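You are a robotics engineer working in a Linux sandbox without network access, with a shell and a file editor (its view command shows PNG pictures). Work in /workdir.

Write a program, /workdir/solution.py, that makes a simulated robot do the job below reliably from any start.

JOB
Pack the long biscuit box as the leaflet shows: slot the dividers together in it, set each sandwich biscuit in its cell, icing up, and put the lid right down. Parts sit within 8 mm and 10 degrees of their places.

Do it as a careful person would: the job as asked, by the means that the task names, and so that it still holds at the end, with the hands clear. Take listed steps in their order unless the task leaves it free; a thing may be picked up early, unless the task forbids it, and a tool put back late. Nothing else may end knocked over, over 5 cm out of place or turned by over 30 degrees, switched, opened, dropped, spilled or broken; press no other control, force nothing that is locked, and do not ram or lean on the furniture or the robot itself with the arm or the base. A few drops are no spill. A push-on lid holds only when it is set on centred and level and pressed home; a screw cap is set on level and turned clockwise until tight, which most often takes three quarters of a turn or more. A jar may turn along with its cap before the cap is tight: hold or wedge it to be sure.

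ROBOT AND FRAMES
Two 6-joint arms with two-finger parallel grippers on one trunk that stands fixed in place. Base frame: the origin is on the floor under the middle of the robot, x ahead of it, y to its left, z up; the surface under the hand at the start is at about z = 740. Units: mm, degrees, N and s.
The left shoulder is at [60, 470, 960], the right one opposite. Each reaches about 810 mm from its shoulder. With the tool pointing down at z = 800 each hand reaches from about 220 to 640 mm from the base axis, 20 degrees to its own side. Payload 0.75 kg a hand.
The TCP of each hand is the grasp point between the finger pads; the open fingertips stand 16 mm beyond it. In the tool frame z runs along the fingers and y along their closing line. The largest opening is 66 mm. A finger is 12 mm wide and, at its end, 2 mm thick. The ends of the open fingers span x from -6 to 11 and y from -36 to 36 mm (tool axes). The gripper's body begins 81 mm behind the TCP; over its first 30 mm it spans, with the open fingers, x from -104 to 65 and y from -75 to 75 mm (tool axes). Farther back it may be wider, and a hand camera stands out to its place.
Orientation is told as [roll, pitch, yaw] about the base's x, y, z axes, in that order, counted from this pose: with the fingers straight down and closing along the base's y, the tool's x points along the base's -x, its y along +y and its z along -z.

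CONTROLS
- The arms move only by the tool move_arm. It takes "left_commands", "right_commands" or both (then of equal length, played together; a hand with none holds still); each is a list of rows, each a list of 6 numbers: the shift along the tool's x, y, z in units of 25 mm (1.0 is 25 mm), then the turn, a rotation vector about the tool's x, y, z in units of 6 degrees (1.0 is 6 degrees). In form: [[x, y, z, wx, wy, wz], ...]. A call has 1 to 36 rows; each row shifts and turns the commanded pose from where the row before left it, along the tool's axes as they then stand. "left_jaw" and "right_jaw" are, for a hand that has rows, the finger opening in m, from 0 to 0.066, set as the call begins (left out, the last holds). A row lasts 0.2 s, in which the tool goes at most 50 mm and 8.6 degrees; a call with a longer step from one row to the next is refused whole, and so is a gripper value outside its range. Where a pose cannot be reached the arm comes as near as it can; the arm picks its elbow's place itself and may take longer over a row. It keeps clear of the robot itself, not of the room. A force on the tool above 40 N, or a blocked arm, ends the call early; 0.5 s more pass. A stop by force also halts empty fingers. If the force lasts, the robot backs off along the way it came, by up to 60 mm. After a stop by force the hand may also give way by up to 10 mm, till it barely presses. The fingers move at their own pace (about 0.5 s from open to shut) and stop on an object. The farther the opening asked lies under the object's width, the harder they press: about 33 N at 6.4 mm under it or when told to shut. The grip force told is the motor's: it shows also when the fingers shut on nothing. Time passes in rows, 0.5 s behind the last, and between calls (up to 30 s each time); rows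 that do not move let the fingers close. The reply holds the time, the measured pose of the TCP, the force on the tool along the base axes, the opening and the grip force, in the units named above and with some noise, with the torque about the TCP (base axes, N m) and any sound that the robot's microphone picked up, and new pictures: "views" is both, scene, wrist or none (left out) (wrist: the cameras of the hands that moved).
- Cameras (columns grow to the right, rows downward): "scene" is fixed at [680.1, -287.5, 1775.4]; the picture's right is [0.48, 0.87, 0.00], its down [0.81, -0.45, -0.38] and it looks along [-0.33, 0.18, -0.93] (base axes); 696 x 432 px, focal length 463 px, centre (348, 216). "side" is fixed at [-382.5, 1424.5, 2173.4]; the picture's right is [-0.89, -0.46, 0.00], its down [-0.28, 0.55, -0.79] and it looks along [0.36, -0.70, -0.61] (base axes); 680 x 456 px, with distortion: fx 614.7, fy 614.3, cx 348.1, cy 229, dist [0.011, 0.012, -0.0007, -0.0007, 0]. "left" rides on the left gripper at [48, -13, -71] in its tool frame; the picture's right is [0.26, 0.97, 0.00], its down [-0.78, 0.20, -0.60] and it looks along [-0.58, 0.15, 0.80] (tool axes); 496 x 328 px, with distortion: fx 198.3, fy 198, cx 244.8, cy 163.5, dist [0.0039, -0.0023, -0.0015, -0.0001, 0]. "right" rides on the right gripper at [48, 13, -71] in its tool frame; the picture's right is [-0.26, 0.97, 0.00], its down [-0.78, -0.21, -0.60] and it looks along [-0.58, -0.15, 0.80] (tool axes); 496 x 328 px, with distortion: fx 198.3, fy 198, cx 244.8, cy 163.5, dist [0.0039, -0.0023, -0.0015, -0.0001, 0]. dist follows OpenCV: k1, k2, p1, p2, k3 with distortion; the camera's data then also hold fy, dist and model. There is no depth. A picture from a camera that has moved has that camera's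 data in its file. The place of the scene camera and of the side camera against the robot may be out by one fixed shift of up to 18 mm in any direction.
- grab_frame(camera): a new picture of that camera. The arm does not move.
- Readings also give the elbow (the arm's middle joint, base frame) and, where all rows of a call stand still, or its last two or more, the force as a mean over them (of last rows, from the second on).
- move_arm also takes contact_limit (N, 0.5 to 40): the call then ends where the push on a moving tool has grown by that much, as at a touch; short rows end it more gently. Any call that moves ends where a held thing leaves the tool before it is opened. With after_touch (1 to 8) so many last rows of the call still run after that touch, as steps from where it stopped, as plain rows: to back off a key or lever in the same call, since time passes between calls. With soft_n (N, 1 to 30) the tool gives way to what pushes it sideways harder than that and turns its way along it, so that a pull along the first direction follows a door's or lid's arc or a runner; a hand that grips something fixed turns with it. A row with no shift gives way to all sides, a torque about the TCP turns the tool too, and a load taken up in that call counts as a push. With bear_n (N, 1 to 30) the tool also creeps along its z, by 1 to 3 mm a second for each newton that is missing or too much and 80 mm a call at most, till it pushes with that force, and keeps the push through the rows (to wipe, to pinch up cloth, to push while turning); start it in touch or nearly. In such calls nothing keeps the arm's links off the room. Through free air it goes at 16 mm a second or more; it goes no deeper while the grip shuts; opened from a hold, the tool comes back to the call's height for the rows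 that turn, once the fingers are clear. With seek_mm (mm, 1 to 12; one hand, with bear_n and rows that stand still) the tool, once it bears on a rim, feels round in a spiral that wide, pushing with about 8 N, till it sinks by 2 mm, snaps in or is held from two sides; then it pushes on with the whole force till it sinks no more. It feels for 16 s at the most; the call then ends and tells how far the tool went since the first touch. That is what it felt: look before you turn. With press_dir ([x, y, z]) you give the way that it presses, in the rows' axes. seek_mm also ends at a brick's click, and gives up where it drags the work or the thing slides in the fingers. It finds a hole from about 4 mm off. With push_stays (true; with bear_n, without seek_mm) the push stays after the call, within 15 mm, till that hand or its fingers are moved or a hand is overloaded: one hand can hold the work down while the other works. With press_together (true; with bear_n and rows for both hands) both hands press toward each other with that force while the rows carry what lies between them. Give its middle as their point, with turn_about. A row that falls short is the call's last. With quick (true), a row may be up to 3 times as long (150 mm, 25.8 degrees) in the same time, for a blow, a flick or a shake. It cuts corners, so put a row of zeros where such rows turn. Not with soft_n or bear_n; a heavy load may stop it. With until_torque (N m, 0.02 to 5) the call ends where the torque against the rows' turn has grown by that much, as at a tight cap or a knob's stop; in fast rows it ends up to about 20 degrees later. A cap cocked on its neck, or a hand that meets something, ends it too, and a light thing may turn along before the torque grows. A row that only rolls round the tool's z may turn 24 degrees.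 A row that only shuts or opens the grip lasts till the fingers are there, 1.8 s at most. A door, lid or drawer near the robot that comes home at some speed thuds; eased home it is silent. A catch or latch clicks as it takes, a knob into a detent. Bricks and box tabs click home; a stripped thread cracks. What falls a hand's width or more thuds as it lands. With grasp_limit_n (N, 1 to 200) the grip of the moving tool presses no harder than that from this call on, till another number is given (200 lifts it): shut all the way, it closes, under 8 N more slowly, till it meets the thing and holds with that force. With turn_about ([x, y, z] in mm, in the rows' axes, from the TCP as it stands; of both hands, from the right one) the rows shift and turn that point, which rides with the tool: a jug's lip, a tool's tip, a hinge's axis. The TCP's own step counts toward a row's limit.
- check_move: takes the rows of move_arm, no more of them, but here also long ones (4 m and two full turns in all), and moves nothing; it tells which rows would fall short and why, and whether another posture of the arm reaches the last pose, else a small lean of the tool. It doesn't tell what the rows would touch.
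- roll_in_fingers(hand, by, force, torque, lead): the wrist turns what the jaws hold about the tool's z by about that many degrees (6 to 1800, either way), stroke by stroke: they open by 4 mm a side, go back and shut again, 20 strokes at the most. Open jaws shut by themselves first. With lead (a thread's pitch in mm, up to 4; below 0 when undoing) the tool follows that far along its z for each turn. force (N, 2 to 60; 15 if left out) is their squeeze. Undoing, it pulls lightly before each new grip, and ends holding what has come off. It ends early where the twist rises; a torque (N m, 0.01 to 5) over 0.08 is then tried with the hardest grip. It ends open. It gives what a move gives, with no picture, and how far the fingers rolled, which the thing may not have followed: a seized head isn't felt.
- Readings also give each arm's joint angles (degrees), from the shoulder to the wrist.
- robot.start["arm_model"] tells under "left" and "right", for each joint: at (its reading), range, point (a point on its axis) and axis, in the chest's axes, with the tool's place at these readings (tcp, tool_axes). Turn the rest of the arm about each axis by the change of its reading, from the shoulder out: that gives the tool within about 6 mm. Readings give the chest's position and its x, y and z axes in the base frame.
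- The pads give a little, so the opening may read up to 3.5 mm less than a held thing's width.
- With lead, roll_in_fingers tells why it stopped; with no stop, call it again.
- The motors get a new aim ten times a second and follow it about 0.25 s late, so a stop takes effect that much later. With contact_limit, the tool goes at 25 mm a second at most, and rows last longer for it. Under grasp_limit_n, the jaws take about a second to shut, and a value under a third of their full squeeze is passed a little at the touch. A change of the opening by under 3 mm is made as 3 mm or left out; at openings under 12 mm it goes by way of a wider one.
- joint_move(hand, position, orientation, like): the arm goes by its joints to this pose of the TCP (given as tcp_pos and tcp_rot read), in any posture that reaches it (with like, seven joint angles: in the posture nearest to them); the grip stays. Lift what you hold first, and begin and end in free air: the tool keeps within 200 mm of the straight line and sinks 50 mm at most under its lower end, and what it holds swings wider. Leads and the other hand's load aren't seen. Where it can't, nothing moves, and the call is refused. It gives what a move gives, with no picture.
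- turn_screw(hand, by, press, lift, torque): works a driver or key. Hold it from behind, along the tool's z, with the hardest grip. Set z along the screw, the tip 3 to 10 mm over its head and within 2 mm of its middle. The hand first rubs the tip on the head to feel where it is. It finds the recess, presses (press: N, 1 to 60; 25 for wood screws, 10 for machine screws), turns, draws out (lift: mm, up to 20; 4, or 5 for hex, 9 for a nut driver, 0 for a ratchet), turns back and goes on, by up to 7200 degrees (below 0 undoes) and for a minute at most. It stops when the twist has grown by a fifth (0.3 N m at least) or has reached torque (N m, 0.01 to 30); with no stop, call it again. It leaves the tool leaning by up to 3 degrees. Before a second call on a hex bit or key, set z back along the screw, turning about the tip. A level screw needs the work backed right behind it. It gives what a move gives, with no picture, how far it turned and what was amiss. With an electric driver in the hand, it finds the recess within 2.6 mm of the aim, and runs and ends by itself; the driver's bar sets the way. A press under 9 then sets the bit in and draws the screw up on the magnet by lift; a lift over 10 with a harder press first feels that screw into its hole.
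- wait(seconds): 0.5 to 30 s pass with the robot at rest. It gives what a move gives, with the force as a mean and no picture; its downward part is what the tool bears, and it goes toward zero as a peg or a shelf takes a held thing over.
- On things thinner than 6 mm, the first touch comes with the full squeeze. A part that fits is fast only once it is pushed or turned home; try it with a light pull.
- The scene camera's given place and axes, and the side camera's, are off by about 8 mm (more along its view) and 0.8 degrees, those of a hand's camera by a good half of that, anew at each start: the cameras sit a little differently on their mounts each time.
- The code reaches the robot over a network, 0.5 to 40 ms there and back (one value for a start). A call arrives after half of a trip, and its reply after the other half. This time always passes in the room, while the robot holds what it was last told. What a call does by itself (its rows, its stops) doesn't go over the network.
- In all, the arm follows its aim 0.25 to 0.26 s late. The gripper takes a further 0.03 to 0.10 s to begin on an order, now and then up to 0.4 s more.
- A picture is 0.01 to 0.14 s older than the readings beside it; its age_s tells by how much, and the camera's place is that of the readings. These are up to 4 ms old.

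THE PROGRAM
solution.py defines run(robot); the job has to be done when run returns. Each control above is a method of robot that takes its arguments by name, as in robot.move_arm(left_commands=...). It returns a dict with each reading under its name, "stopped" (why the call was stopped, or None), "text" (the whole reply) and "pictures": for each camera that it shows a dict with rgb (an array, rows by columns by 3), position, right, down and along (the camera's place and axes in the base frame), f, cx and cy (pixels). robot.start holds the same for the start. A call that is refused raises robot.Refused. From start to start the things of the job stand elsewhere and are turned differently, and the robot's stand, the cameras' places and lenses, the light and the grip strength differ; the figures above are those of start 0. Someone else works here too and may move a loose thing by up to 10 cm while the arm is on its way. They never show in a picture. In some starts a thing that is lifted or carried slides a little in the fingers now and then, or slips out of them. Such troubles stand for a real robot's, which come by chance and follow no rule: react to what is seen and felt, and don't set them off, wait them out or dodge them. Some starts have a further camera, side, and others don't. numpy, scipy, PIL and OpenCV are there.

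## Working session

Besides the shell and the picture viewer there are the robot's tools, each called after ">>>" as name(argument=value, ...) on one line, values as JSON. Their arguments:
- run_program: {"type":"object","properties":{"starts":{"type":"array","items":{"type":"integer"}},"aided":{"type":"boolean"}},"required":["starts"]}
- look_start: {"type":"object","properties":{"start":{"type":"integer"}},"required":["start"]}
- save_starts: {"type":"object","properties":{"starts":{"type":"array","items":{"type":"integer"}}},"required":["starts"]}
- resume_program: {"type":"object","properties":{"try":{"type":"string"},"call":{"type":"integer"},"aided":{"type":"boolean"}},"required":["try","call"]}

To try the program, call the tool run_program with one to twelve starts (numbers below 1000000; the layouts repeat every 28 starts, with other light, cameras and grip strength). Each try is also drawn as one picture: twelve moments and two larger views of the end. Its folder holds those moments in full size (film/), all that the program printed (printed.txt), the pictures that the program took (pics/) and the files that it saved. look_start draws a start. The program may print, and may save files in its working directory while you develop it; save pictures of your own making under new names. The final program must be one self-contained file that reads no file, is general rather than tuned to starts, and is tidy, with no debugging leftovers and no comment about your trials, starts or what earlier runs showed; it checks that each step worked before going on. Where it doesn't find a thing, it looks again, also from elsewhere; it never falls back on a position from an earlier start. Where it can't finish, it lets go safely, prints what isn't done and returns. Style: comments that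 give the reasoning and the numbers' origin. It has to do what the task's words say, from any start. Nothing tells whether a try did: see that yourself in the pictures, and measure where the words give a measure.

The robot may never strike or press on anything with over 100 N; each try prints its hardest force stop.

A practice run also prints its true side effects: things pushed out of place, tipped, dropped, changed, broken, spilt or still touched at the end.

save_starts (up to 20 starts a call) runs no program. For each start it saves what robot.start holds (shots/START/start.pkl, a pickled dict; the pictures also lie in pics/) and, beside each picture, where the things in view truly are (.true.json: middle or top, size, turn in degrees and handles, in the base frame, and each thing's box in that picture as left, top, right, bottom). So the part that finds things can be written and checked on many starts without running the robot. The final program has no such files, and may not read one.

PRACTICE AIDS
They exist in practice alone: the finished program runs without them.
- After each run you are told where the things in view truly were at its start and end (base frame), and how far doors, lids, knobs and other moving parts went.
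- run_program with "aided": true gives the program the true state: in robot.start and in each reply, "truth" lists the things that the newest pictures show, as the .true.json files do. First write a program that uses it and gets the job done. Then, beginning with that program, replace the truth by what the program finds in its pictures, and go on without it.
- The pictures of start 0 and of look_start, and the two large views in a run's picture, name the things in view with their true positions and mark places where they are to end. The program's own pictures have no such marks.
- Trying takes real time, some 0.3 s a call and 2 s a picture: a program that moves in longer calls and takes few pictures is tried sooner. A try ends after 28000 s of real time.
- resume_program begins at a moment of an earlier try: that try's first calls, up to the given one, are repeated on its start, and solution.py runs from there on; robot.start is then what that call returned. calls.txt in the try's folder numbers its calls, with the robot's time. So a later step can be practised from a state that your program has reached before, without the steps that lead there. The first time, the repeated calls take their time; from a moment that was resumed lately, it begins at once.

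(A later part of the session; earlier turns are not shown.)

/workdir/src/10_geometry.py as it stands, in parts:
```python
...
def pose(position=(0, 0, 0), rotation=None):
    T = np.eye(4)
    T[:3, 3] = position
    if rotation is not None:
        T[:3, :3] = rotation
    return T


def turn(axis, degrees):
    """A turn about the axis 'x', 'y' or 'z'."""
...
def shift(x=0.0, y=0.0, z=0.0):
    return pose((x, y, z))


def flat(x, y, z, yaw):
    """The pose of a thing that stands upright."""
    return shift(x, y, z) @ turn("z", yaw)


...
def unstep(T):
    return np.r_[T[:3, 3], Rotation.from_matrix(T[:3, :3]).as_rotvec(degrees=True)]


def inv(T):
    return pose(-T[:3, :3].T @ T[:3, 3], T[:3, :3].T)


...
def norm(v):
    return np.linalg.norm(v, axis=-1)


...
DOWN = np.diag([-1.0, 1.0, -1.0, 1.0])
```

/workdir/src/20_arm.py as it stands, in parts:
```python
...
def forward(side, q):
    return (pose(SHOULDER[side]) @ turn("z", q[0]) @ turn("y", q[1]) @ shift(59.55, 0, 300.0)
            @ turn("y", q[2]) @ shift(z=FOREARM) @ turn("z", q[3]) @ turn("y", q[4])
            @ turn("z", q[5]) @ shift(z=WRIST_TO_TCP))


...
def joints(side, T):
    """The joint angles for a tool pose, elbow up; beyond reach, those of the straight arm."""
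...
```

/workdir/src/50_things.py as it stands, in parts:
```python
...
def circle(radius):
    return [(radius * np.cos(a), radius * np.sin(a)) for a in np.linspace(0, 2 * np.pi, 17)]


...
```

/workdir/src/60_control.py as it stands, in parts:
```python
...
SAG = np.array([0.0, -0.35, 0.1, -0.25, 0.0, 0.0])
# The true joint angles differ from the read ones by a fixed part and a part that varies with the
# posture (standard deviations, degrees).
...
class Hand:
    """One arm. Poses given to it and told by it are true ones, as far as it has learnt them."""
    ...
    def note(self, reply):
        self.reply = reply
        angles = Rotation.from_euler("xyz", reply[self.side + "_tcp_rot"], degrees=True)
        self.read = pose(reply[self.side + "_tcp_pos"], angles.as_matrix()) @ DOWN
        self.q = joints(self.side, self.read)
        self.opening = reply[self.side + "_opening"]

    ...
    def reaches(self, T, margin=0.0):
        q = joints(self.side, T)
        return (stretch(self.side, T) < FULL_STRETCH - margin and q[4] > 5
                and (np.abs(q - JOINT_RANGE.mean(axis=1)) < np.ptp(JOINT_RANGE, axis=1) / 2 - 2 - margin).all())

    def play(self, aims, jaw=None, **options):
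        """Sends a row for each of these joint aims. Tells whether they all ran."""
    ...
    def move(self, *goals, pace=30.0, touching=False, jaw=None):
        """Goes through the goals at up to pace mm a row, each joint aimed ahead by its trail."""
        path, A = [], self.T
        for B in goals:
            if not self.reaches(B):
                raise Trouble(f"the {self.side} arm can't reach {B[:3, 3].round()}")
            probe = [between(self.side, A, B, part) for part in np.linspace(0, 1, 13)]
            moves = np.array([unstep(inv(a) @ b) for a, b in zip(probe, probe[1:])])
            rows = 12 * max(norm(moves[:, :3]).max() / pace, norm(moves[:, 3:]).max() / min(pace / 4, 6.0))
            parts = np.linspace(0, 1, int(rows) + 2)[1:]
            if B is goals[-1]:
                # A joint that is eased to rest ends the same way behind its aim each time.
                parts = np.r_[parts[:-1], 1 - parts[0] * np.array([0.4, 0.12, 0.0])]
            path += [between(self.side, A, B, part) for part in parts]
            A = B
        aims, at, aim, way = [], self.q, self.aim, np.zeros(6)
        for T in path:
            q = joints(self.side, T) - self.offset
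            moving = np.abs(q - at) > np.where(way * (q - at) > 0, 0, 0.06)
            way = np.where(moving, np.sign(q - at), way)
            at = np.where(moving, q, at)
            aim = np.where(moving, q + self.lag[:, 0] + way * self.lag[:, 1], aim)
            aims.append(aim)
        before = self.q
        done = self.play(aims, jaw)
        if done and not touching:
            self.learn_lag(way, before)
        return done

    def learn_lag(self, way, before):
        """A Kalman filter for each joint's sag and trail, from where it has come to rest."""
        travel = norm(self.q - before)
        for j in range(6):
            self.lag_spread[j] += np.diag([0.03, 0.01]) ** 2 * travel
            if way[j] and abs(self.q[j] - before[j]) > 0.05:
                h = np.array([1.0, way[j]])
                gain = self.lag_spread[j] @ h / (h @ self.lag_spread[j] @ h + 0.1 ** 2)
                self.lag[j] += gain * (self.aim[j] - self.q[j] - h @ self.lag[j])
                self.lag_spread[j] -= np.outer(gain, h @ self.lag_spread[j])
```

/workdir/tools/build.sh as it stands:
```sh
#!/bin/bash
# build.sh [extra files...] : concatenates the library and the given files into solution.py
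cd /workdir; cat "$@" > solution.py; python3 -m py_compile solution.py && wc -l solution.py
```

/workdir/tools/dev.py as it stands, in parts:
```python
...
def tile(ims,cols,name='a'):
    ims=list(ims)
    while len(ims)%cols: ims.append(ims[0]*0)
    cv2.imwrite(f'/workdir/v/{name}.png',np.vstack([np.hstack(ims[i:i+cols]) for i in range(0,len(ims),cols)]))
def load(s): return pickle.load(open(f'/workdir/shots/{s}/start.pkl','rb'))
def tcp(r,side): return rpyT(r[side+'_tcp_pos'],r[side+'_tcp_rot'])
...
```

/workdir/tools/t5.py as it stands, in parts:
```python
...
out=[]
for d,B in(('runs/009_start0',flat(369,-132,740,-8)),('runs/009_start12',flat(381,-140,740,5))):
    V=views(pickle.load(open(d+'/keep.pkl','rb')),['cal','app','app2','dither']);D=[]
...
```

```bash
cd /workdir; cat > tools/t10.py <<'E'
exec(open('/workdir/tools/dev.py').read())
for d in sys.argv[1:]:
    K=pickle.load(open(d+'/keep.pkl','rb'))
    for tag in dict.fromkeys(k['tag'] for k in K):
        E=np.array([np.r_[k['got'][:3,3]-k['goal'][:3,3],unstep(inv(k['goal'])@k['got'])[3:]] for k in K if k['tag']==tag])[2:]
        Q=np.array([k['q']-joints('right',k['goal']) for k in K if k['tag']==tag])[2:]
        print(d[-2:],tag.ljust(5),'rms',np.sqrt((E**2).mean(0)),'maxxy',norm(E[:,:2]).max().round(1),'q',np.sqrt((Q**2).mean(0)))
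    print(K[-1]['lag'].T)
for k in K[30:48]: print(k['tag'].ljust(5),'want',joints('right',k['goal'])-k['q0'],'err',k['q']-joints('right',k['goal']),'lag',k['aim']-k['q'])
E
python3 tools/t10.py runs/011_start0 runs/011_start3
```

```text
t0 long  rms [2.23 1.69 2.2  0.45 0.54 0.42] maxxy 6.0 q [0.17 0.31 0.38 0.74 0.33 0.66]
t0 c1    rms [0.86 0.8  1.44 0.23 0.24 0.23] maxxy 2.7 q [0.14 0.19 0.24 0.45 0.29 0.54]
t0 c2    rms [0.9  0.76 1.31 0.24 0.19 0.19] maxxy 2.1 q [0.11 0.16 0.25 0.31 0.28 0.34]
t0 d25   rms [0.89 1.24 0.91 0.27 0.2  0.36] maxxy 3.8 q [0.14 0.18 0.28 0.42 0.24 0.42]
t0 d25c  rms [0.61 0.91 0.82 0.19 0.19 0.24] maxxy 3.3 q [0.1  0.14 0.14 0.23 0.21 0.3 ]
t0 d12   rms [0.76 0.9  0.65 0.16 0.14 0.28] maxxy 2.5 q [0.11 0.16 0.31 0.31 0.29 0.43]
[[ 0.22 -0.5   0.28 -0.64 -0.54  0.57]
 [ 0.28  0.64  0.48  0.07  0.07  0.21]]
t3 long  rms [1.82 1.68 1.7  0.48 0.56 0.26] maxxy 4.2 q [0.1  0.32 0.36 0.98 0.29 0.75]
t3 c1    rms [0.84 0.83 1.51 0.2  0.27 0.25] maxxy 2.4 q [0.07 0.22 0.28 0.32 0.28 0.36]
t3 c2    rms [0.91 0.66 2.36 0.19 0.22 0.25] maxxy 2.1 q [0.07 0.15 0.27 0.28 0.27 0.3 ]
t3 d25   rms [0.95 1.   0.82 0.25 0.19 0.15] maxxy 2.6 q [0.16 0.13 0.18 0.52 0.29 0.48]
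t3 d25c  rms [0.97 0.8  1.02 0.18 0.19 0.19] maxxy 3.2 q [0.12 0.11 0.18 0.33 0.22 0.39]
t3 d12   rms [0.76 0.68 0.86 0.23 0.15 0.18] maxxy 2.3 q [0.1  0.14 0.2  0.58 0.25 0.59]
[[ 0.15 -0.14  0.   -0.3  -0.32  0.3 ]
 [ 0.18  0.69  0.6   0.17  0.23  0.4 ]]
long  want [  8.51 -22.77  36.48  -8.29 -26.44  92.44] err [-0.06 -0.53  0.82 -0.11 -0.37  0.51] lag [ 0.3  -1.06  0.6   0.09 -0.44  0.19]
c1    want [ 0.06  0.53 -0.82  0.11  0.37 -0.51] err [-0.   -0.32  0.68  0.2  -0.24 -0.08] lag [ 0.3   0.54 -0.58  0.11 -0.31 -0.38]
c2    want [ 0.    0.32 -0.68 -0.2   0.24  0.08] err [-0.02 -0.01  0.16  0.12 -0.22 -0.17] lag [ 0.32  0.49 -0.64 -0.06 -0.13  0.39]
d25   want [-0.82  1.92  1.65 -0.28 -3.57 -0.1 ] err [-0.01  0.19 -0.23 -0.01  0.29 -0.21] lag [-0.15  0.3   0.81  0.01 -0.73 -0.17]
d25c  want [ 0.01 -0.19  0.23  0.01 -0.29  0.21] err [-0.05  0.11  0.19 -0.27 -0.29  0.04] lag [-0.11 -1.22  0.53  0.27 -0.32  0.3 ]
d12   want [ 0.05  0.89  0.55  0.06 -1.43  0.29] err [-0.04 -0.01  0.06 -0.26  0.08  0.32] lag [-0.12  0.4   0.58  0.4  -0.58  0.01]
long  want [ -24.93    0.44   -9.79    9.16   22.21 -102.28] err [-0.05  0.1  -0.25  0.65 -0.19 -0.12] lag [-0.11  0.29 -0.3  -0.6  -0.18 -0.2 ]
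c1    want [ 0.05 -0.1   0.25 -0.65  0.19  0.12] err [-0.05  0.09  0.   -0.02  0.13 -0.13] lag [-0.11 -1.33  0.79 -0.52 -0.33  0.4 ]
c2    want [ 0.05 -0.09 -0.    0.02 -0.13  0.13] err [-0.06 -0.17  0.37 -0.17 -0.34 -0.  ] lag [-0.09 -1.07  0.42 -0.37 -0.1   0.28]
d25   want [-0.29  1.02  3.16  0.17 -4.04 -0.35] err [ 0.08  0.06 -0.16  0.05  0.51  0.08] lag [-0.19  0.27  0.95 -0.2  -0.67 -0.28]
d25c  want [-0.08 -0.06  0.16 -0.05 -0.51 -0.08] err [ 0.06  0.14 -0.09  0.05  0.36  0.06] lag [-0.22  0.18  0.97 -0.2  -0.81 -0.31]
d12   want [-0.06  0.77  0.91 -0.05 -2.09 -0.06] err [-0.08 -0.08  0.32  0.2  -0.32 -0.14] lag [-0.08  0.36  0.59 -0.36 -0.27 -0.11]
long  want [ 15.25 -20.79  26.79  -0.2   -5.93  26.95] err [ 0.09 -0.4   0.2  -0.66 -0.2   0.08] lag [ 0.23 -0.68  0.59  0.12 -0.26  0.18]
c1    want [-0.09  0.4  -0.2   0.66  0.2  -0.08] err [ 0.01 -0.03 -0.13  0.08  0.09 -0.35] lag [-0.16  0.58 -0.34  0.12 -0.27  0.05]
c2    want [-0.01  0.03  0.13 -0.08 -0.09  0.35] err [ 0.02  0.02  0.19 -0.16 -0.21 -0.13] lag [-0.17  0.54  0.45  0.18 -0.1   0.38]
d25   want [ 0.19  2.16  2.01  0.16 -4.17  0.34] err [ 0.   -0.03  0.1  -0.17 -0.06  0.27] lag [ 0.24  0.61  0.45  0.32 -0.15  0.04]
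d25c  want [-0.    0.03 -0.1   0.17  0.06 -0.27] err [ 0.01 -0.02  0.13  0.09 -0.04 -0.06] lag [ 0.23  0.6  -0.55  0.07 -0.17 -0.02]
d12   want [-0.01  1.29  0.62 -0.09 -1.97  0.06] err [ 0.05  0.06  0.05  0.19  0.31 -0.28] lag [ 0.19  0.53  0.45 -0.12 -0.49  0.46]
```

```bash
cd /workdir; cat tools/e4.py | head -40; cat > tools/t11.py <<'E'
exec(open('/workdir/tools/dev.py').read())
def jac(side,q):
    T=forward(side,q);J=[]
    for e in np.eye(6):
        U=forward(side,q+1e-3*e);J.append(np.r_[(U-T)[:3,3]/1000,np.radians(unstep(U@inv(T))[3:])]/np.radians(1e-3))
    return np.array(J).T
import matplotlib;matplotlib.use('Agg');import matplotlib.pyplot as plt
fig,ax=plt.subplots(3,6,figsize=(18,9))
for row,d in enumerate(('runs/008_start0','runs/008_start3','runs/009_start12')):
    K=[k for k in pickle.load(open(d+'/keep.pkl','rb')) if k['side']=='right'];X=[];Y=[];Q=[]
    for k in K:
        r=k['r'];q=joints('right',tcp(r,'right'));a=joints('right',pose(k['p'],k['R']))
        F=np.r_[r.get('right_mean force',r['right_contact_force']),r['right_moment']]
        X.append(a-q);Y.append(jac('right',q).T@F);Q.append(q)
    X,Y,Q=map(np.array,(X,Y,Q))
    for j in range(6): ax[row,j].scatter(X[:,j],Y[:,j],c=np.arange(len(X)),s=8);ax[row,j].grid()
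plt.tight_layout();plt.savefig('v/a.png',dpi=75)
E
python3 tools/t11.py
```

```text
def run(robot):
    L=Arm(robot,'left');R=Arm(robot,'right')
    L.go([300,300,1000],rpy(0,0,0))
    c=[370,-132,850]
    R.go(c,rpy(0,0,0),still=1,tag='arrive')
    q0=ik('right',c,rpy(0,0,0))
    for j in (0,1,4):
        for d in list(np.arange(0,2.01,.1))+list(np.arange(1.9,-.01,-.1)):
            q=q0.copy();q[j]+=d
            R.go(*fk('right',q),tag='j%d'%j)
    for d in list(np.arange(0,2.51,.1)):
        q=q0+d
        R.go(*fk('right',q),tag='all')
    pickle.dump(LOG,open('keep.pkl','wb'))Traceback (most recent call last):
  File "/workdir/tools/t11.py", line 7, in <module>
    import matplotlib;matplotlib.use('Agg');import matplotlib.pyplot as plt
    ^^^^^^^^^^^^^^^^^
ModuleNotFoundError: No module named 'matplotlib'
```

```bash
cd /workdir; cat >> tools/dev.py <<'E'
def jac(side,q):
    T=forward(side,q);J=[]
    for e in np.eye(6):
        U=forward(side,q+1e-3*e);J.append(np.r_[(U-T)[:3,3]/1000,np.radians(unstep(U@inv(T))[3:])]/np.radians(1e-3))
    return np.array(J).T
def plot(x,y,w=240,h=220,line=False,c=None,title=''):
    im=np.full((h,w,3),255,np.uint8);x=np.array(x,float);y=np.array(y,float)
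    u=(10+(x-x.min())/(np.ptp(x)+1e-9)*(w-20)).astype(int);v=(h-14-(y-y.min())/(np.ptp(y)+1e-9)*(h-30)).astype(int)
    c=np.arange(len(x)) if c is None else np.array(c,float);C=cv2.applyColorMap((255*(c-c.min())/(np.ptp(c)+1e-9)).astype(np.uint8),cv2.COLORMAP_JET)[:,0]
    if line: cv2.polylines(im,[np.c_[u,v].astype(np.int32)],False,(190,190,190))
    for a,b,k in zip(u,v,C): cv2.circle(im,(int(a),int(b)),2,tuple(int(z*.8) for z in k),-1)
    cv2.putText(im,f'{title} y {y.min():.2f}..{y.max():.2f}',(2,11),0,.38,(0,0,0));cv2.putText(im,f'x {x.min():.2f}..{x.max():.2f}',(2,h-2),0,.38,(0,0,0));im[:,-1]=im[-1]=0
    return im
E
cat > tools/t11.py <<'E'
exec(open('/workdir/tools/dev.py').read())
ims=[]
for row,d in enumerate(('runs/008_start0','runs/008_start3','runs/009_start12','runs/007_start0')):
    K=[k for k in pickle.load(open(d+'/keep.pkl','rb')) if k['side']=='right'];X=[];Y=[];Q=[]
    for k in K:
        r=k['r'];q=joints('right',tcp(r,'right'));a=joints('right',pose(k['p'],k['R']))
        F=np.r_[r.get('right_mean force',r['right_contact_force']),r['right_moment']]
        X.append(a-q);Y.append(jac('right',q).T@F);Q.append(q)
    X,Y,Q=map(np.array,(X,Y,Q))
    ims+=[plot(X[:,j],Y[:,j],title=f'j{j}') for j in range(6)]
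tile(ims,6)
E
python3 tools/t11.py && echo ok
```

```text
Traceback (most recent call last):
  File "/workdir/tools/t11.py", line 4, in <module>
    K=[k for k in pickle.load(open(d+'/keep.pkl','rb')) if k['side']=='right'];X=[];Y=[];Q=[]
                              ~~~~^^^^^^^^^^^^^^^^^^^^
FileNotFoundError: [Errno 2] No such file or directory: 'runs/008_start0/keep.pkl'
```

View /workdir/v/a.png

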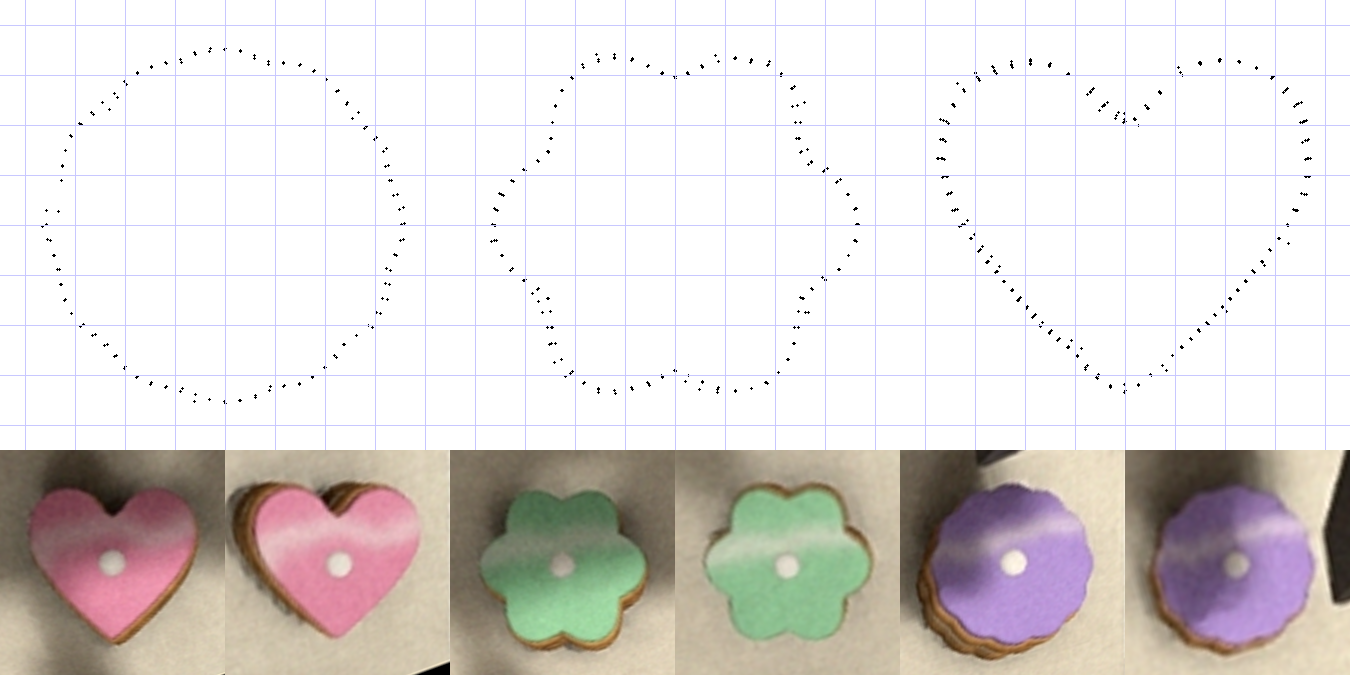

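```bash
cd /workdir; ls runs/*/*.pkl; python3 - <<'E'
import re
t=open('tools/t11.py').read().replace("('runs/008_start0','runs/008_start3','runs/009_start12','runs/007_start0')","[f[:-9] for f in sorted(glob.glob('runs/00[6-9]*/keep.pkl'))]")
open('tools/t11.py','w').write(t)
E
python3 tools/t11.py && echo ok
```

```text
runs/004_start0/keep.pkl
runs/005_start0/keep.pkl
runs/006_start0/keep.pkl
runs/007_start0/keep.pkl
runs/009_start0/keep.pkl
runs/009_start12/keep.pkl
runs/010_start0/keep.pkl
runs/011_start0/keep.pkl
runs/011_start3/keep.pkl
ok
```

View /workdir/v/a.png

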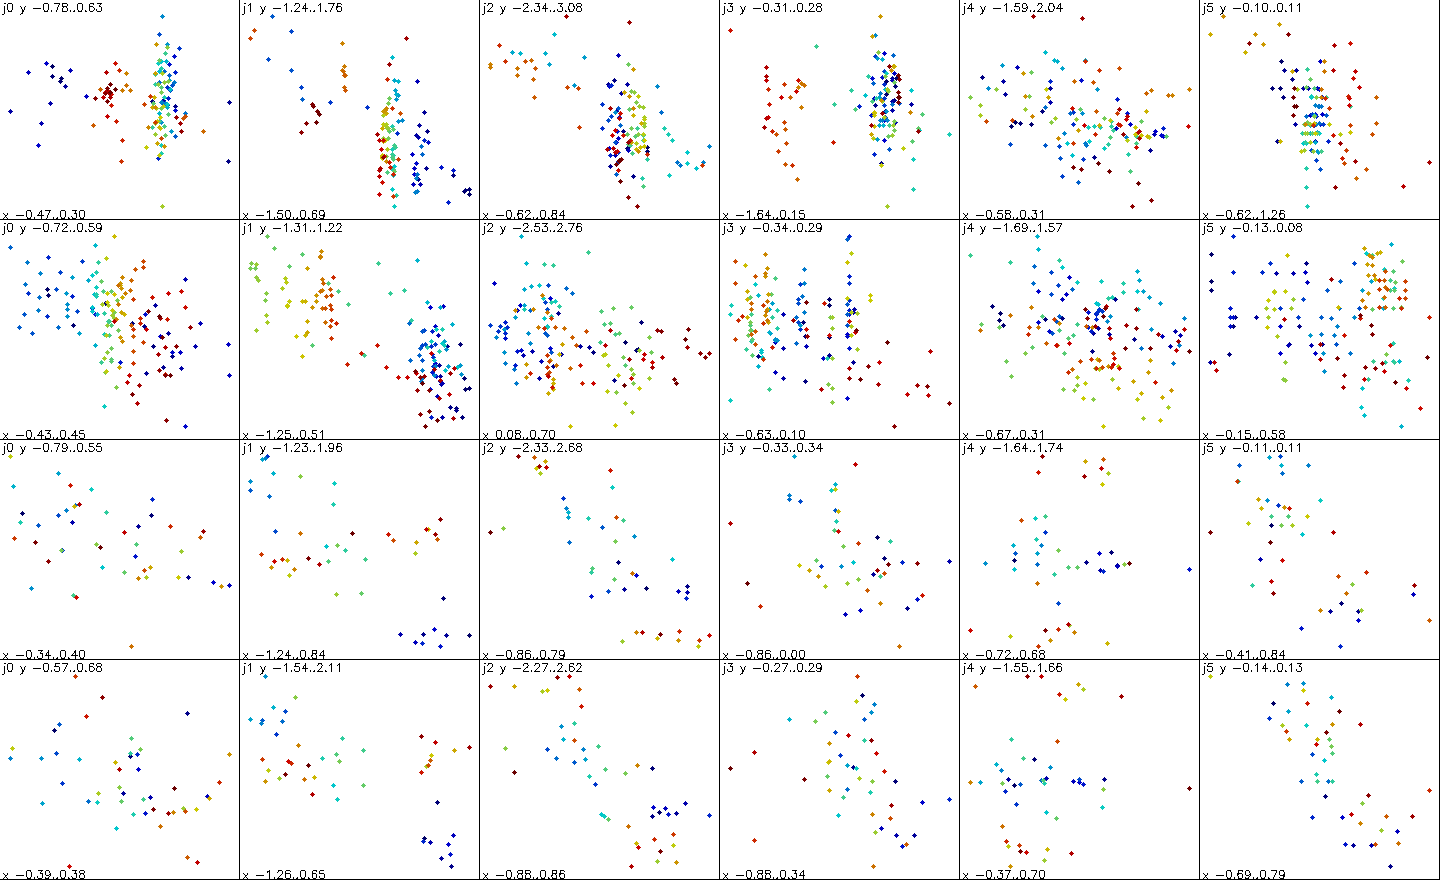

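```bash
cd /workdir; cat > tools/t12.py <<'E'
exec(open('/workdir/tools/dev.py').read())
ims=[]
for d in ('006','007'):
    K=[k for k in pickle.load(open(f'runs/{d}_start0/keep.pkl','rb')) if k['side']=='right' and k['tag']!='jaw']
    Q=np.array([joints('right',tcp(k['r'],'right')) for k in K]);A=np.array([joints('right',pose(k['p'],k['R'])) for k in K])
    print(d,[(t,sum(k['tag']==t for k in K)) for t in dict.fromkeys(k['tag'] for k in K)])
    if d=='007':
      for j in range(6):
        n=np.arange(len(K));ims.append(plot(np.r_[n,n],np.r_[Q[:,j],A[:,j]],w=700,h=260,c=np.r_[n*0,n*0+1],title=f'j{j}'))
tile(ims,2)
E
python3 tools/t12.py
```

```text
006 [('arrive', 2), ('wait', 6), ('j0', 19), ('j1', 19), ('j2', 19), ('j3', 19), ('j4', 19), ('j5', 19), ('', 3)]
007 [('arrive', 1), ('j0', 41), ('j1', 41), ('j4', 41), ('all', 26)]
```

View /workdir/v/a.png

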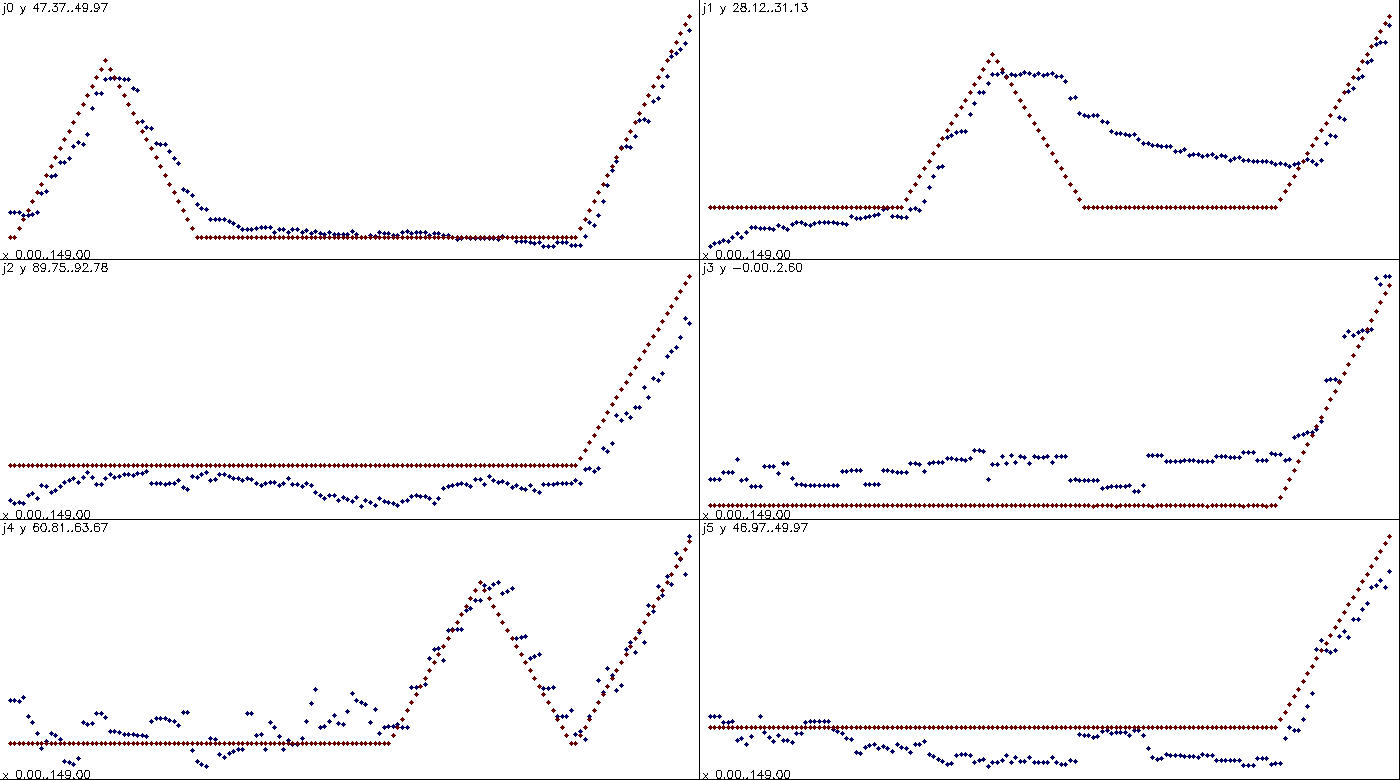

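```bash
cd /workdir; cat > tools/e8.py <<'E'
import pickle
np.set_printoptions(suppress=True,precision=2,linewidth=200)
def run(robot):
    L=Hand(robot,'left');R=Hand(robot,'right');LOG=[]
    L.move(flat(300,400,1000,0)@DOWN)
    T=flat(400,-150,860,10)@DOWN
    R.move(T);R.move(T,pace=5);a=R.q+R.lag[:,0];R.play([a]*3)
    def rec(tag): LOG.append(dict(tag=tag,q=R.q,aim=R.aim,T=R.T,t=R.reply['time']))
    e=np.array([0,0,0,0,0,1.])
    for tag,n,amp,kw in (('zero1',1,0,{}),('zero6',6,0,{}),('tiny1',1,.001,{}),('small1',1,.05,{}),('small6',6,.05,{}),('limit',1,.05,dict(contact_limit=30))):
        for i in range(14):
            R.play([a+e*amp*(-1)**(i+k) for k in range(n)],**kw);rec(tag)
    for i in range(10):
        R.note(robot.wait(seconds=0.5));rec('wait')
    d=joints('right',shift(z=-10)@T)-joints('right',T)
    for tag,n,still in (('dn1',1,0),('dn3',3,0),('dn10',10,0),('dn1s',1,3)):
        for i in range(12):
            R.play([a-d,a]);R.play([a+d*(k+1)/n for k in range(n)]+[a+d]*still);rec(tag)
    pickle.dump(LOG,open('keep.pkl','wb'))
    for tag in dict.fromkeys(k['tag'] for k in LOG):
        Q=np.array([k['q'] for k in LOG if k['tag']==tag])[2:];P=np.array([k['T'][:3,3] for k in LOG if k['tag']==tag])[2:]
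        print(tag.ljust(7),'step',np.diff(Q,axis=0).std(0),'sd',Q.std(0),'pos',P.std(0),'lag',(np.array([k['aim'] for k in LOG if k['tag']==tag])[2:]-Q).mean(0))
E
tools/build.sh src/[1-6]*.py tools/e8.py
```

```text
685 solution.py
```

>>> run_program(starts=[0])

```text
start 0: the program ran to its end; ended at 217 s after 194 calls; force stops 0; side effects: none; picture: runs/012_start0/film.png
truly, at the start (base frame, mm): long biscuit box middle [369.0, -132.0, 757.0], turned -98.0 degrees; long divider middle [331.0, -439.0, 759.0], turned -90.0 degrees; short divider middle [460.0, -364.0, 759.0], turned 0.0 degrees; short divider middle [461.0, -414.0, 759.0], turned 0.0 degrees; short divider middle [461.0, -464.0, 759.0], turned 0.0 degrees; short divider middle [461.0, -514.0, 759.0], turned 0.0 degrees; heart sandwich biscuit middle [370.0, 106.0, 754.0], turned -93.0 degrees; flower sandwich biscuit middle [311.0, 242.0, 754.0], turned -93.0 degrees; round sandwich biscuit middle [505.0, 165.0, 754.0], turned -93.0 degrees; heart sandwich biscuit middle [377.0, 238.0, 754.0], turned -93.0 degrees; flower sandwich biscuit middle [436.0, 103.0, 754.0], turned -93.0 degrees; flower sandwich biscuit middle [308.0, 176.0, 754.0], turned -93.0 degrees; heart sandwich biscuit middle [443.0, 234.0, 754.0], turned -93.0 degrees; round sandwich biscuit middle [502.0, 99.0, 754.0], turned -93.0 degrees; flower sandwich biscuit middle [374.0, 172.0, 754.0], turned -93.0 degrees; heart sandwich biscuit middle [304.0, 110.0, 754.0], turned -93.0 degrees
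truly, at the end (base frame, mm): long biscuit box middle [369.0, -132.0, 757.0], turned -98.0 degrees; long divider middle [331.0, -439.0, 759.0], turned -90.0 degrees; short divider middle [460.0, -364.0, 759.0], turned 0.0 degrees; short divider middle [461.0, -414.0, 759.0], turned 0.0 degrees; short divider middle [461.0, -464.0, 759.0], turned 0.0 degrees; short divider middle [461.0, -514.0, 759.0], turned 0.0 degrees; heart sandwich biscuit middle [370.0, 106.0, 754.0], turned -93.0 degrees; flower sandwich biscuit middle [311.0, 242.0, 754.0], turned -93.0 degrees; round sandwich biscuit middle [505.0, 165.0, 754.0], turned -93.0 degrees; heart sandwich biscuit middle [377.0, 238.0, 754.0], turned -93.0 degrees; flower sandwich biscuit middle [436.0, 103.0, 754.0], turned -93.0 degrees; flower sandwich biscuit middle [308.0, 176.0, 754.0], turned -93.0 degrees; heart sandwich biscuit middle [443.0, 234.0, 754.0], turned -93.0 degrees; round sandwich biscuit middle [502.0, 99.0, 754.0], turned -93.0 degrees; flower sandwich biscuit middle [374.0, 172.0, 754.0], turned -93.0 degrees; heart sandwich biscuit middle [304.0, 110.0, 754.0], turned -93.0 degrees
zero1   step [0.02 0.03 0.04 0.04 0.05 0.03] sd [0.01 0.03 0.06 0.03 0.05 0.03] pos [0.23 0.14 0.31] lag [-0.06 -0.4   0.21 -0.49 -0.41  0.02]
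zero6   step [0.01 0.02 0.04 0.02 0.04 0.02] sd [0.01 0.02 0.07 0.03 0.05 0.02] pos [0.17 0.2  0.26] lag [-0.03 -0.4   0.4  -0.45 -0.44  0.04]
tiny1   step [0.   0.01 0.01 0.   0.01 0.  ] sd [0.01 0.01 0.01 0.   0.01 0.01] pos [0.05 0.05 0.04] lag [-0.03 -0.41  0.5  -0.44 -0.51  0.03]
small1  step [0.   0.01 0.01 0.   0.01 0.  ] sd [0.   0.01 0.03 0.   0.02 0.  ] pos [0.06 0.06 0.06] lag [ 0.   -0.37  0.42 -0.47 -0.33  0.07]
small6  step [0.02 0.02 0.03 0.06 0.04 0.05] sd [0.02 0.01 0.02 0.05 0.03 0.04] pos [0.06 0.08 0.05] lag [-0.01 -0.33  0.31 -0.43 -0.27  0.04]
limit   step [0.   0.01 0.01 0.   0.01 0.  ] sd [0.01 0.01 0.04 0.   0.03 0.01] pos [0.05 0.1  0.09] lag [-0.02 -0.3   0.26 -0.38 -0.3   0.01]
wait    step [0.03 0.02 0.04 0.04 0.05 0.06] sd [0.03 0.02 0.04 0.04 0.06 0.07] pos [0.1  0.12 0.03] lag [-0.03 -0.31  0.32 -0.43 -0.3   0.02]
dn1     step [0.02 0.09 0.21 0.02 0.18 0.02] sd [0.02 0.12 0.19 0.02 0.14 0.05] pos [0.59 0.49 0.83] lag [-0.05  0.18  0.62 -0.39 -0.38  0.04]
dn3     step [0.02 0.1  0.09 0.05 0.14 0.11] sd [0.03 0.18 0.08 0.04 0.12 0.09] pos [0.16 0.27 1.32] lag [-0.01  0.39  0.39 -0.45 -0.22  0.11]
dn10    step [0.02 0.14 0.15 0.03 0.14 0.05] sd [0.03 0.09 0.09 0.02 0.09 0.04] pos [0.32 0.23 0.59] lag [ 0.1   0.61  0.13 -0.47 -0.   -0.17]
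dn1s    step [0.03 0.03 0.1  0.04 0.18 0.05] sd [0.03 0.07 0.07 0.03 0.11 0.04] pos [0.43 0.37 0.59] lag [ 0.22  0.54  0.17 -0.45  0.   -0.11]
```

```bash
cd /workdir; cat $(ls -d runs/* | tail -1)/printed.txt
```

```text
zero1   step [0.02 0.03 0.04 0.04 0.05 0.03] sd [0.01 0.03 0.06 0.03 0.05 0.03] pos [0.23 0.14 0.31] lag [-0.06 -0.4   0.21 -0.49 -0.41  0.02]
zero6   step [0.01 0.02 0.04 0.02 0.04 0.02] sd [0.01 0.02 0.07 0.03 0.05 0.02] pos [0.17 0.2  0.26] lag [-0.03 -0.4   0.4  -0.45 -0.44  0.04]
tiny1   step [0.   0.01 0.01 0.   0.01 0.  ] sd [0.01 0.01 0.01 0.   0.01 0.01] pos [0.05 0.05 0.04] lag [-0.03 -0.41  0.5  -0.44 -0.51  0.03]
small1  step [0.   0.01 0.01 0.   0.01 0.  ] sd [0.   0.01 0.03 0.   0.02 0.  ] pos [0.06 0.06 0.06] lag [ 0.   -0.37  0.42 -0.47 -0.33  0.07]
small6  step [0.02 0.02 0.03 0.06 0.04 0.05] sd [0.02 0.01 0.02 0.05 0.03 0.04] pos [0.06 0.08 0.05] lag [-0.01 -0.33  0.31 -0.43 -0.27  0.04]
limit   step [0.   0.01 0.01 0.   0.01 0.  ] sd [0.01 0.01 0.04 0.   0.03 0.01] pos [0.05 0.1  0.09] lag [-0.02 -0.3   0.26 -0.38 -0.3   0.01]
wait    step [0.03 0.02 0.04 0.04 0.05 0.06] sd [0.03 0.02 0.04 0.04 0.06 0.07] pos [0.1  0.12 0.03] lag [-0.03 -0.31  0.32 -0.43 -0.3   0.02]
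dn1     step [0.02 0.09 0.21 0.02 0.18 0.02] sd [0.02 0.12 0.19 0.02 0.14 0.05] pos [0.59 0.49 0.83] lag [-0.05  0.18  0.62 -0.39 -0.38  0.04]
dn3     step [0.02 0.1  0.09 0.05 0.14 0.11] sd [0.03 0.18 0.08 0.04 0.12 0.09] pos [0.16 0.27 1.32] lag [-0.01  0.39  0.39 -0.45 -0.22  0.11]
dn10    step [0.02 0.14 0.15 0.03 0.14 0.05] sd [0.03 0.09 0.09 0.02 0.09 0.04] pos [0.32 0.23 0.59] lag [ 0.1   0.61  0.13 -0.47 -0.   -0.17]
dn1s    step [0.03 0.03 0.1  0.04 0.18 0.05] sd [0.03 0.07 0.07 0.03 0.11 0.04] pos [0.43 0.37 0.59] lag [ 0.22  0.54  0.17 -0.45  0.   -0.11]
```

```bash
cd /workdir; cat > tools/t12.py <<'E'
exec(open('/workdir/tools/dev.py').read())
K=pickle.load(open(f'runs/012_start0/keep.pkl','rb'));ims=[]
tags=list(dict.fromkeys(k['tag'] for k in K));c=[tags.index(k['tag'])*3%7 for k in K];t=[k['t'] for k in K]
for j in range(6): ims.append(plot(t,[(k['aim']-k['q'])[j] for k in K],w=700,h=200,c=c,title=f'lag j{j}'))
tile(ims,2)
E
python3 tools/t12.py
```

```text
(no output)
```

View /workdir/v/a.png

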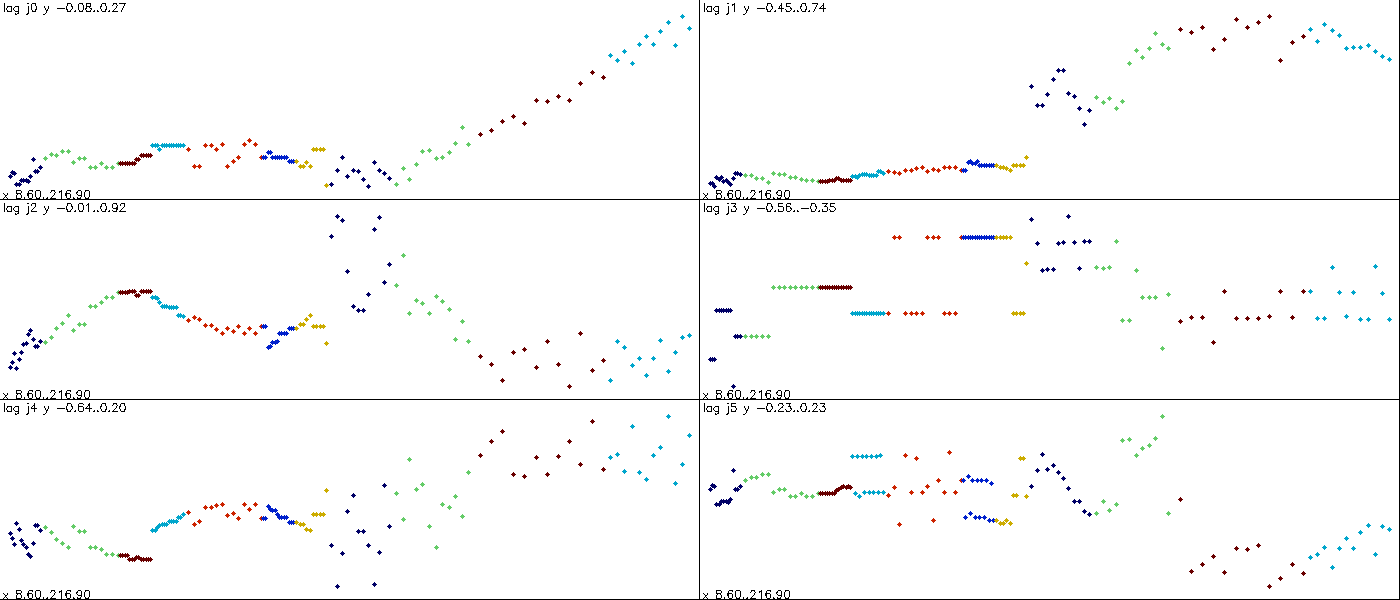

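```bash
cd /workdir; python3 - <<'E'
p='/workdir/src/60_control.py';t=open(p).read()
i=t.index("        aims, at, aim, way = ");j=t.index("    def learn_lag")
t=t[:i]+'''        track = np.array([self.q] + [joints(self.side, T) - self.offset for T in path])
        ways = np.zeros_like(track)
        for j in range(6):
            # Between its turning points a joint goes one way. One that has next to no way to go is
            # aimed at the middle of its play, where it stays put.
            steps = np.diff(track[:, j])
            turns = np.r_[0, np.flatnonzero(steps[1:] * steps[:-1] <= 0) + 1, len(steps)]
            for a, b in zip(turns, turns[1:]):
                if abs(track[b, j] - track[a, j]) > LEAST_STEP[j]:
                    ways[a + 1:b + 1, j] = np.sign(steps[a])
        done = self.play(list((track + self.lag[:, 0] + ways * self.lag[:, 1])[1:]), jaw)
        if done and not touching:
            self.learn_lag(ways[-1], track[0])
        return done

'''+t[j:]
t=t.replace("            if way[j] and abs(self.q[j] - before[j]) > 0.05:","            if way[j]:")
t=t.replace("np.diag([0.03, 0.01]) ** 2 * travel","np.diag([0.03, 0.005]) ** 2 * (travel + 2)")
t=t.replace("# The true joint angles differ","LEAST_STEP = np.array([0.05, 0.1, 0.1, 0.15, 0.15, 0.15])\n# The true joint angles differ")
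open(p,'w').write(t)
E
cat > tools/e7.py <<'E'
import pickle
np.set_printoptions(suppress=True,precision=2,linewidth=200)
def run(robot):
    L=Hand(robot,'left');R=Hand(robot,'right');rng=np.random.default_rng(1);LOG=[]
    L.move(flat(300,400,1000,0)@DOWN)
    def mv(*Ts,tag,**k):
        q0=R.q;a0=R.aim;R.move(*Ts,**k);LOG.append(dict(tag=tag,goal=Ts[-1],got=R.T,q0=q0,a0=a0,q=R.q,aim=R.aim,lag=R.lag.copy(),t=R.reply['time']))
    for i in range(22):
        while 1:
            T=flat(rng.uniform(300,520),rng.uniform(-450,0),890,rng.uniform(-60,120))@turn('y',-rng.choice([0,0,15,30]))@DOWN
            if R.reaches(T,8) and R.reaches(shift(z=-40)@T,8): break
        mv(T,tag='long')
        T=shift(z=-20)@T;mv(T,tag='d20',pace=4)
        for k in range(3): mv(shift(z=5)@T,T,tag=f're{k}',pace=2)
        T=shift(z=-7)@T;mv(T,tag='d7',pace=2)
        T=shift(z=-12)@T;mv(T,tag='d12',pace=3)
    pickle.dump(LOG,open('keep.pkl','wb'))
    for tag in dict.fromkeys(k['tag'] for k in LOG):
        E=np.array([np.r_[k['got'][:3,3]-k['goal'][:3,3],unstep(inv(k['goal'])@k['got'])[3:]] for k in LOG if k['tag']==tag])[2:]
        Q=np.array([k['q']-joints('right',k['goal']) for k in LOG if k['tag']==tag])[2:]
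        print(tag.ljust(5),'rms',np.sqrt((E**2).mean(0)),'maxxy',norm(E[:,:2]).max().round(1),'q',np.sqrt((Q**2).mean(0)))
    print(R.lag.T)
E
tools/build.sh src/[1-6]*.py tools/e7.py
```

```text
687 solution.py
```

>>> run_program(starts=[0])

```text
start 0: the program ran to its end; ended at 357 s after 155 calls; force stops 0; side effects: none; picture: runs/013_start0/film.png
truly, at the start (base frame, mm): long biscuit box middle [369.0, -132.0, 757.0], turned -98.0 degrees; long divider middle [331.0, -439.0, 759.0], turned -90.0 degrees; short divider middle [460.0, -364.0, 759.0], turned 0.0 degrees; short divider middle [461.0, -414.0, 759.0], turned 0.0 degrees; short divider middle [461.0, -464.0, 759.0], turned 0.0 degrees; short divider middle [461.0, -514.0, 759.0], turned 0.0 degrees; heart sandwich biscuit middle [370.0, 106.0, 754.0], turned -93.0 degrees; flower sandwich biscuit middle [311.0, 242.0, 754.0], turned -93.0 degrees; round sandwich biscuit middle [505.0, 165.0, 754.0], turned -93.0 degrees; heart sandwich biscuit middle [377.0, 238.0, 754.0], turned -93.0 degrees; flower sandwich biscuit middle [436.0, 103.0, 754.0], turned -93.0 degrees; flower sandwich biscuit middle [308.0, 176.0, 754.0], turned -93.0 degrees; heart sandwich biscuit middle [443.0, 234.0, 754.0], turned -93.0 degrees; round sandwich biscuit middle [502.0, 99.0, 754.0], turned -93.0 degrees; flower sandwich biscuit middle [374.0, 172.0, 754.0], turned -93.0 degrees; heart sandwich biscuit middle [304.0, 110.0, 754.0], turned -93.0 degrees
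truly, at the end (base frame, mm): long biscuit box middle [369.0, -132.0, 757.0], turned -98.0 degrees; long divider middle [331.0, -439.0, 759.0], turned -90.0 degrees; short divider middle [460.0, -364.0, 759.0], turned 0.0 degrees; short divider middle [461.0, -414.0, 759.0], turned 0.0 degrees; short divider middle [461.0, -464.0, 759.0], turned 0.0 degrees; short divider middle [461.0, -514.0, 759.0], turned 0.0 degrees; heart sandwich biscuit middle [370.0, 106.0, 754.0], turned -93.0 degrees; flower sandwich biscuit middle [311.0, 242.0, 754.0], turned -93.0 degrees; round sandwich biscuit middle [505.0, 165.0, 754.0], turned -93.0 degrees; heart sandwich biscuit middle [377.0, 238.0, 754.0], turned -93.0 degrees; flower sandwich biscuit middle [436.0, 103.0, 754.0], turned -93.0 degrees; flower sandwich biscuit middle [308.0, 176.0, 754.0], turned -93.0 degrees; heart sandwich biscuit middle [443.0, 234.0, 754.0], turned -93.0 degrees; round sandwich biscuit middle [502.0, 99.0, 754.0], turned -93.0 degrees; flower sandwich biscuit middle [374.0, 172.0, 754.0], turned -93.0 degrees; heart sandwich biscuit middle [304.0, 110.0, 754.0], turned -93.0 degrees
long  rms [2.45 1.52 3.   0.6  0.41 0.33] maxxy 5.8 q [0.17 0.33 0.39 0.68 0.39 0.44]
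d20   rms [0.9  0.95 1.19 0.28 0.29 0.28] maxxy 2.2 q [0.12 0.19 0.18 0.38 0.26 0.37]
re0   rms [0.94 0.67 1.46 0.3  0.19 0.18] maxxy 2.0 q [0.08 0.15 0.27 0.23 0.36 0.26]
re1   rms [0.63 0.46 0.84 0.12 0.21 0.19] maxxy 1.9 q [0.07 0.12 0.18 0.3  0.23 0.29]
re2   rms [0.46 0.54 0.66 0.17 0.16 0.16] maxxy 1.3 q [0.06 0.12 0.18 0.22 0.21 0.24]
d7    rms [0.52 0.5  1.12 0.16 0.19 0.19] maxxy 1.5 q [0.05 0.11 0.21 0.23 0.25 0.21]
d12   rms [0.69 0.52 1.03 0.18 0.15 0.21] maxxy 1.9 q [0.04 0.18 0.27 0.2  0.27 0.3 ]
[[-0.04 -1.09  0.29  0.02 -0.06 -0.45]
 [ 0.19  0.58  0.61  0.14  0.2   0.23]]
```

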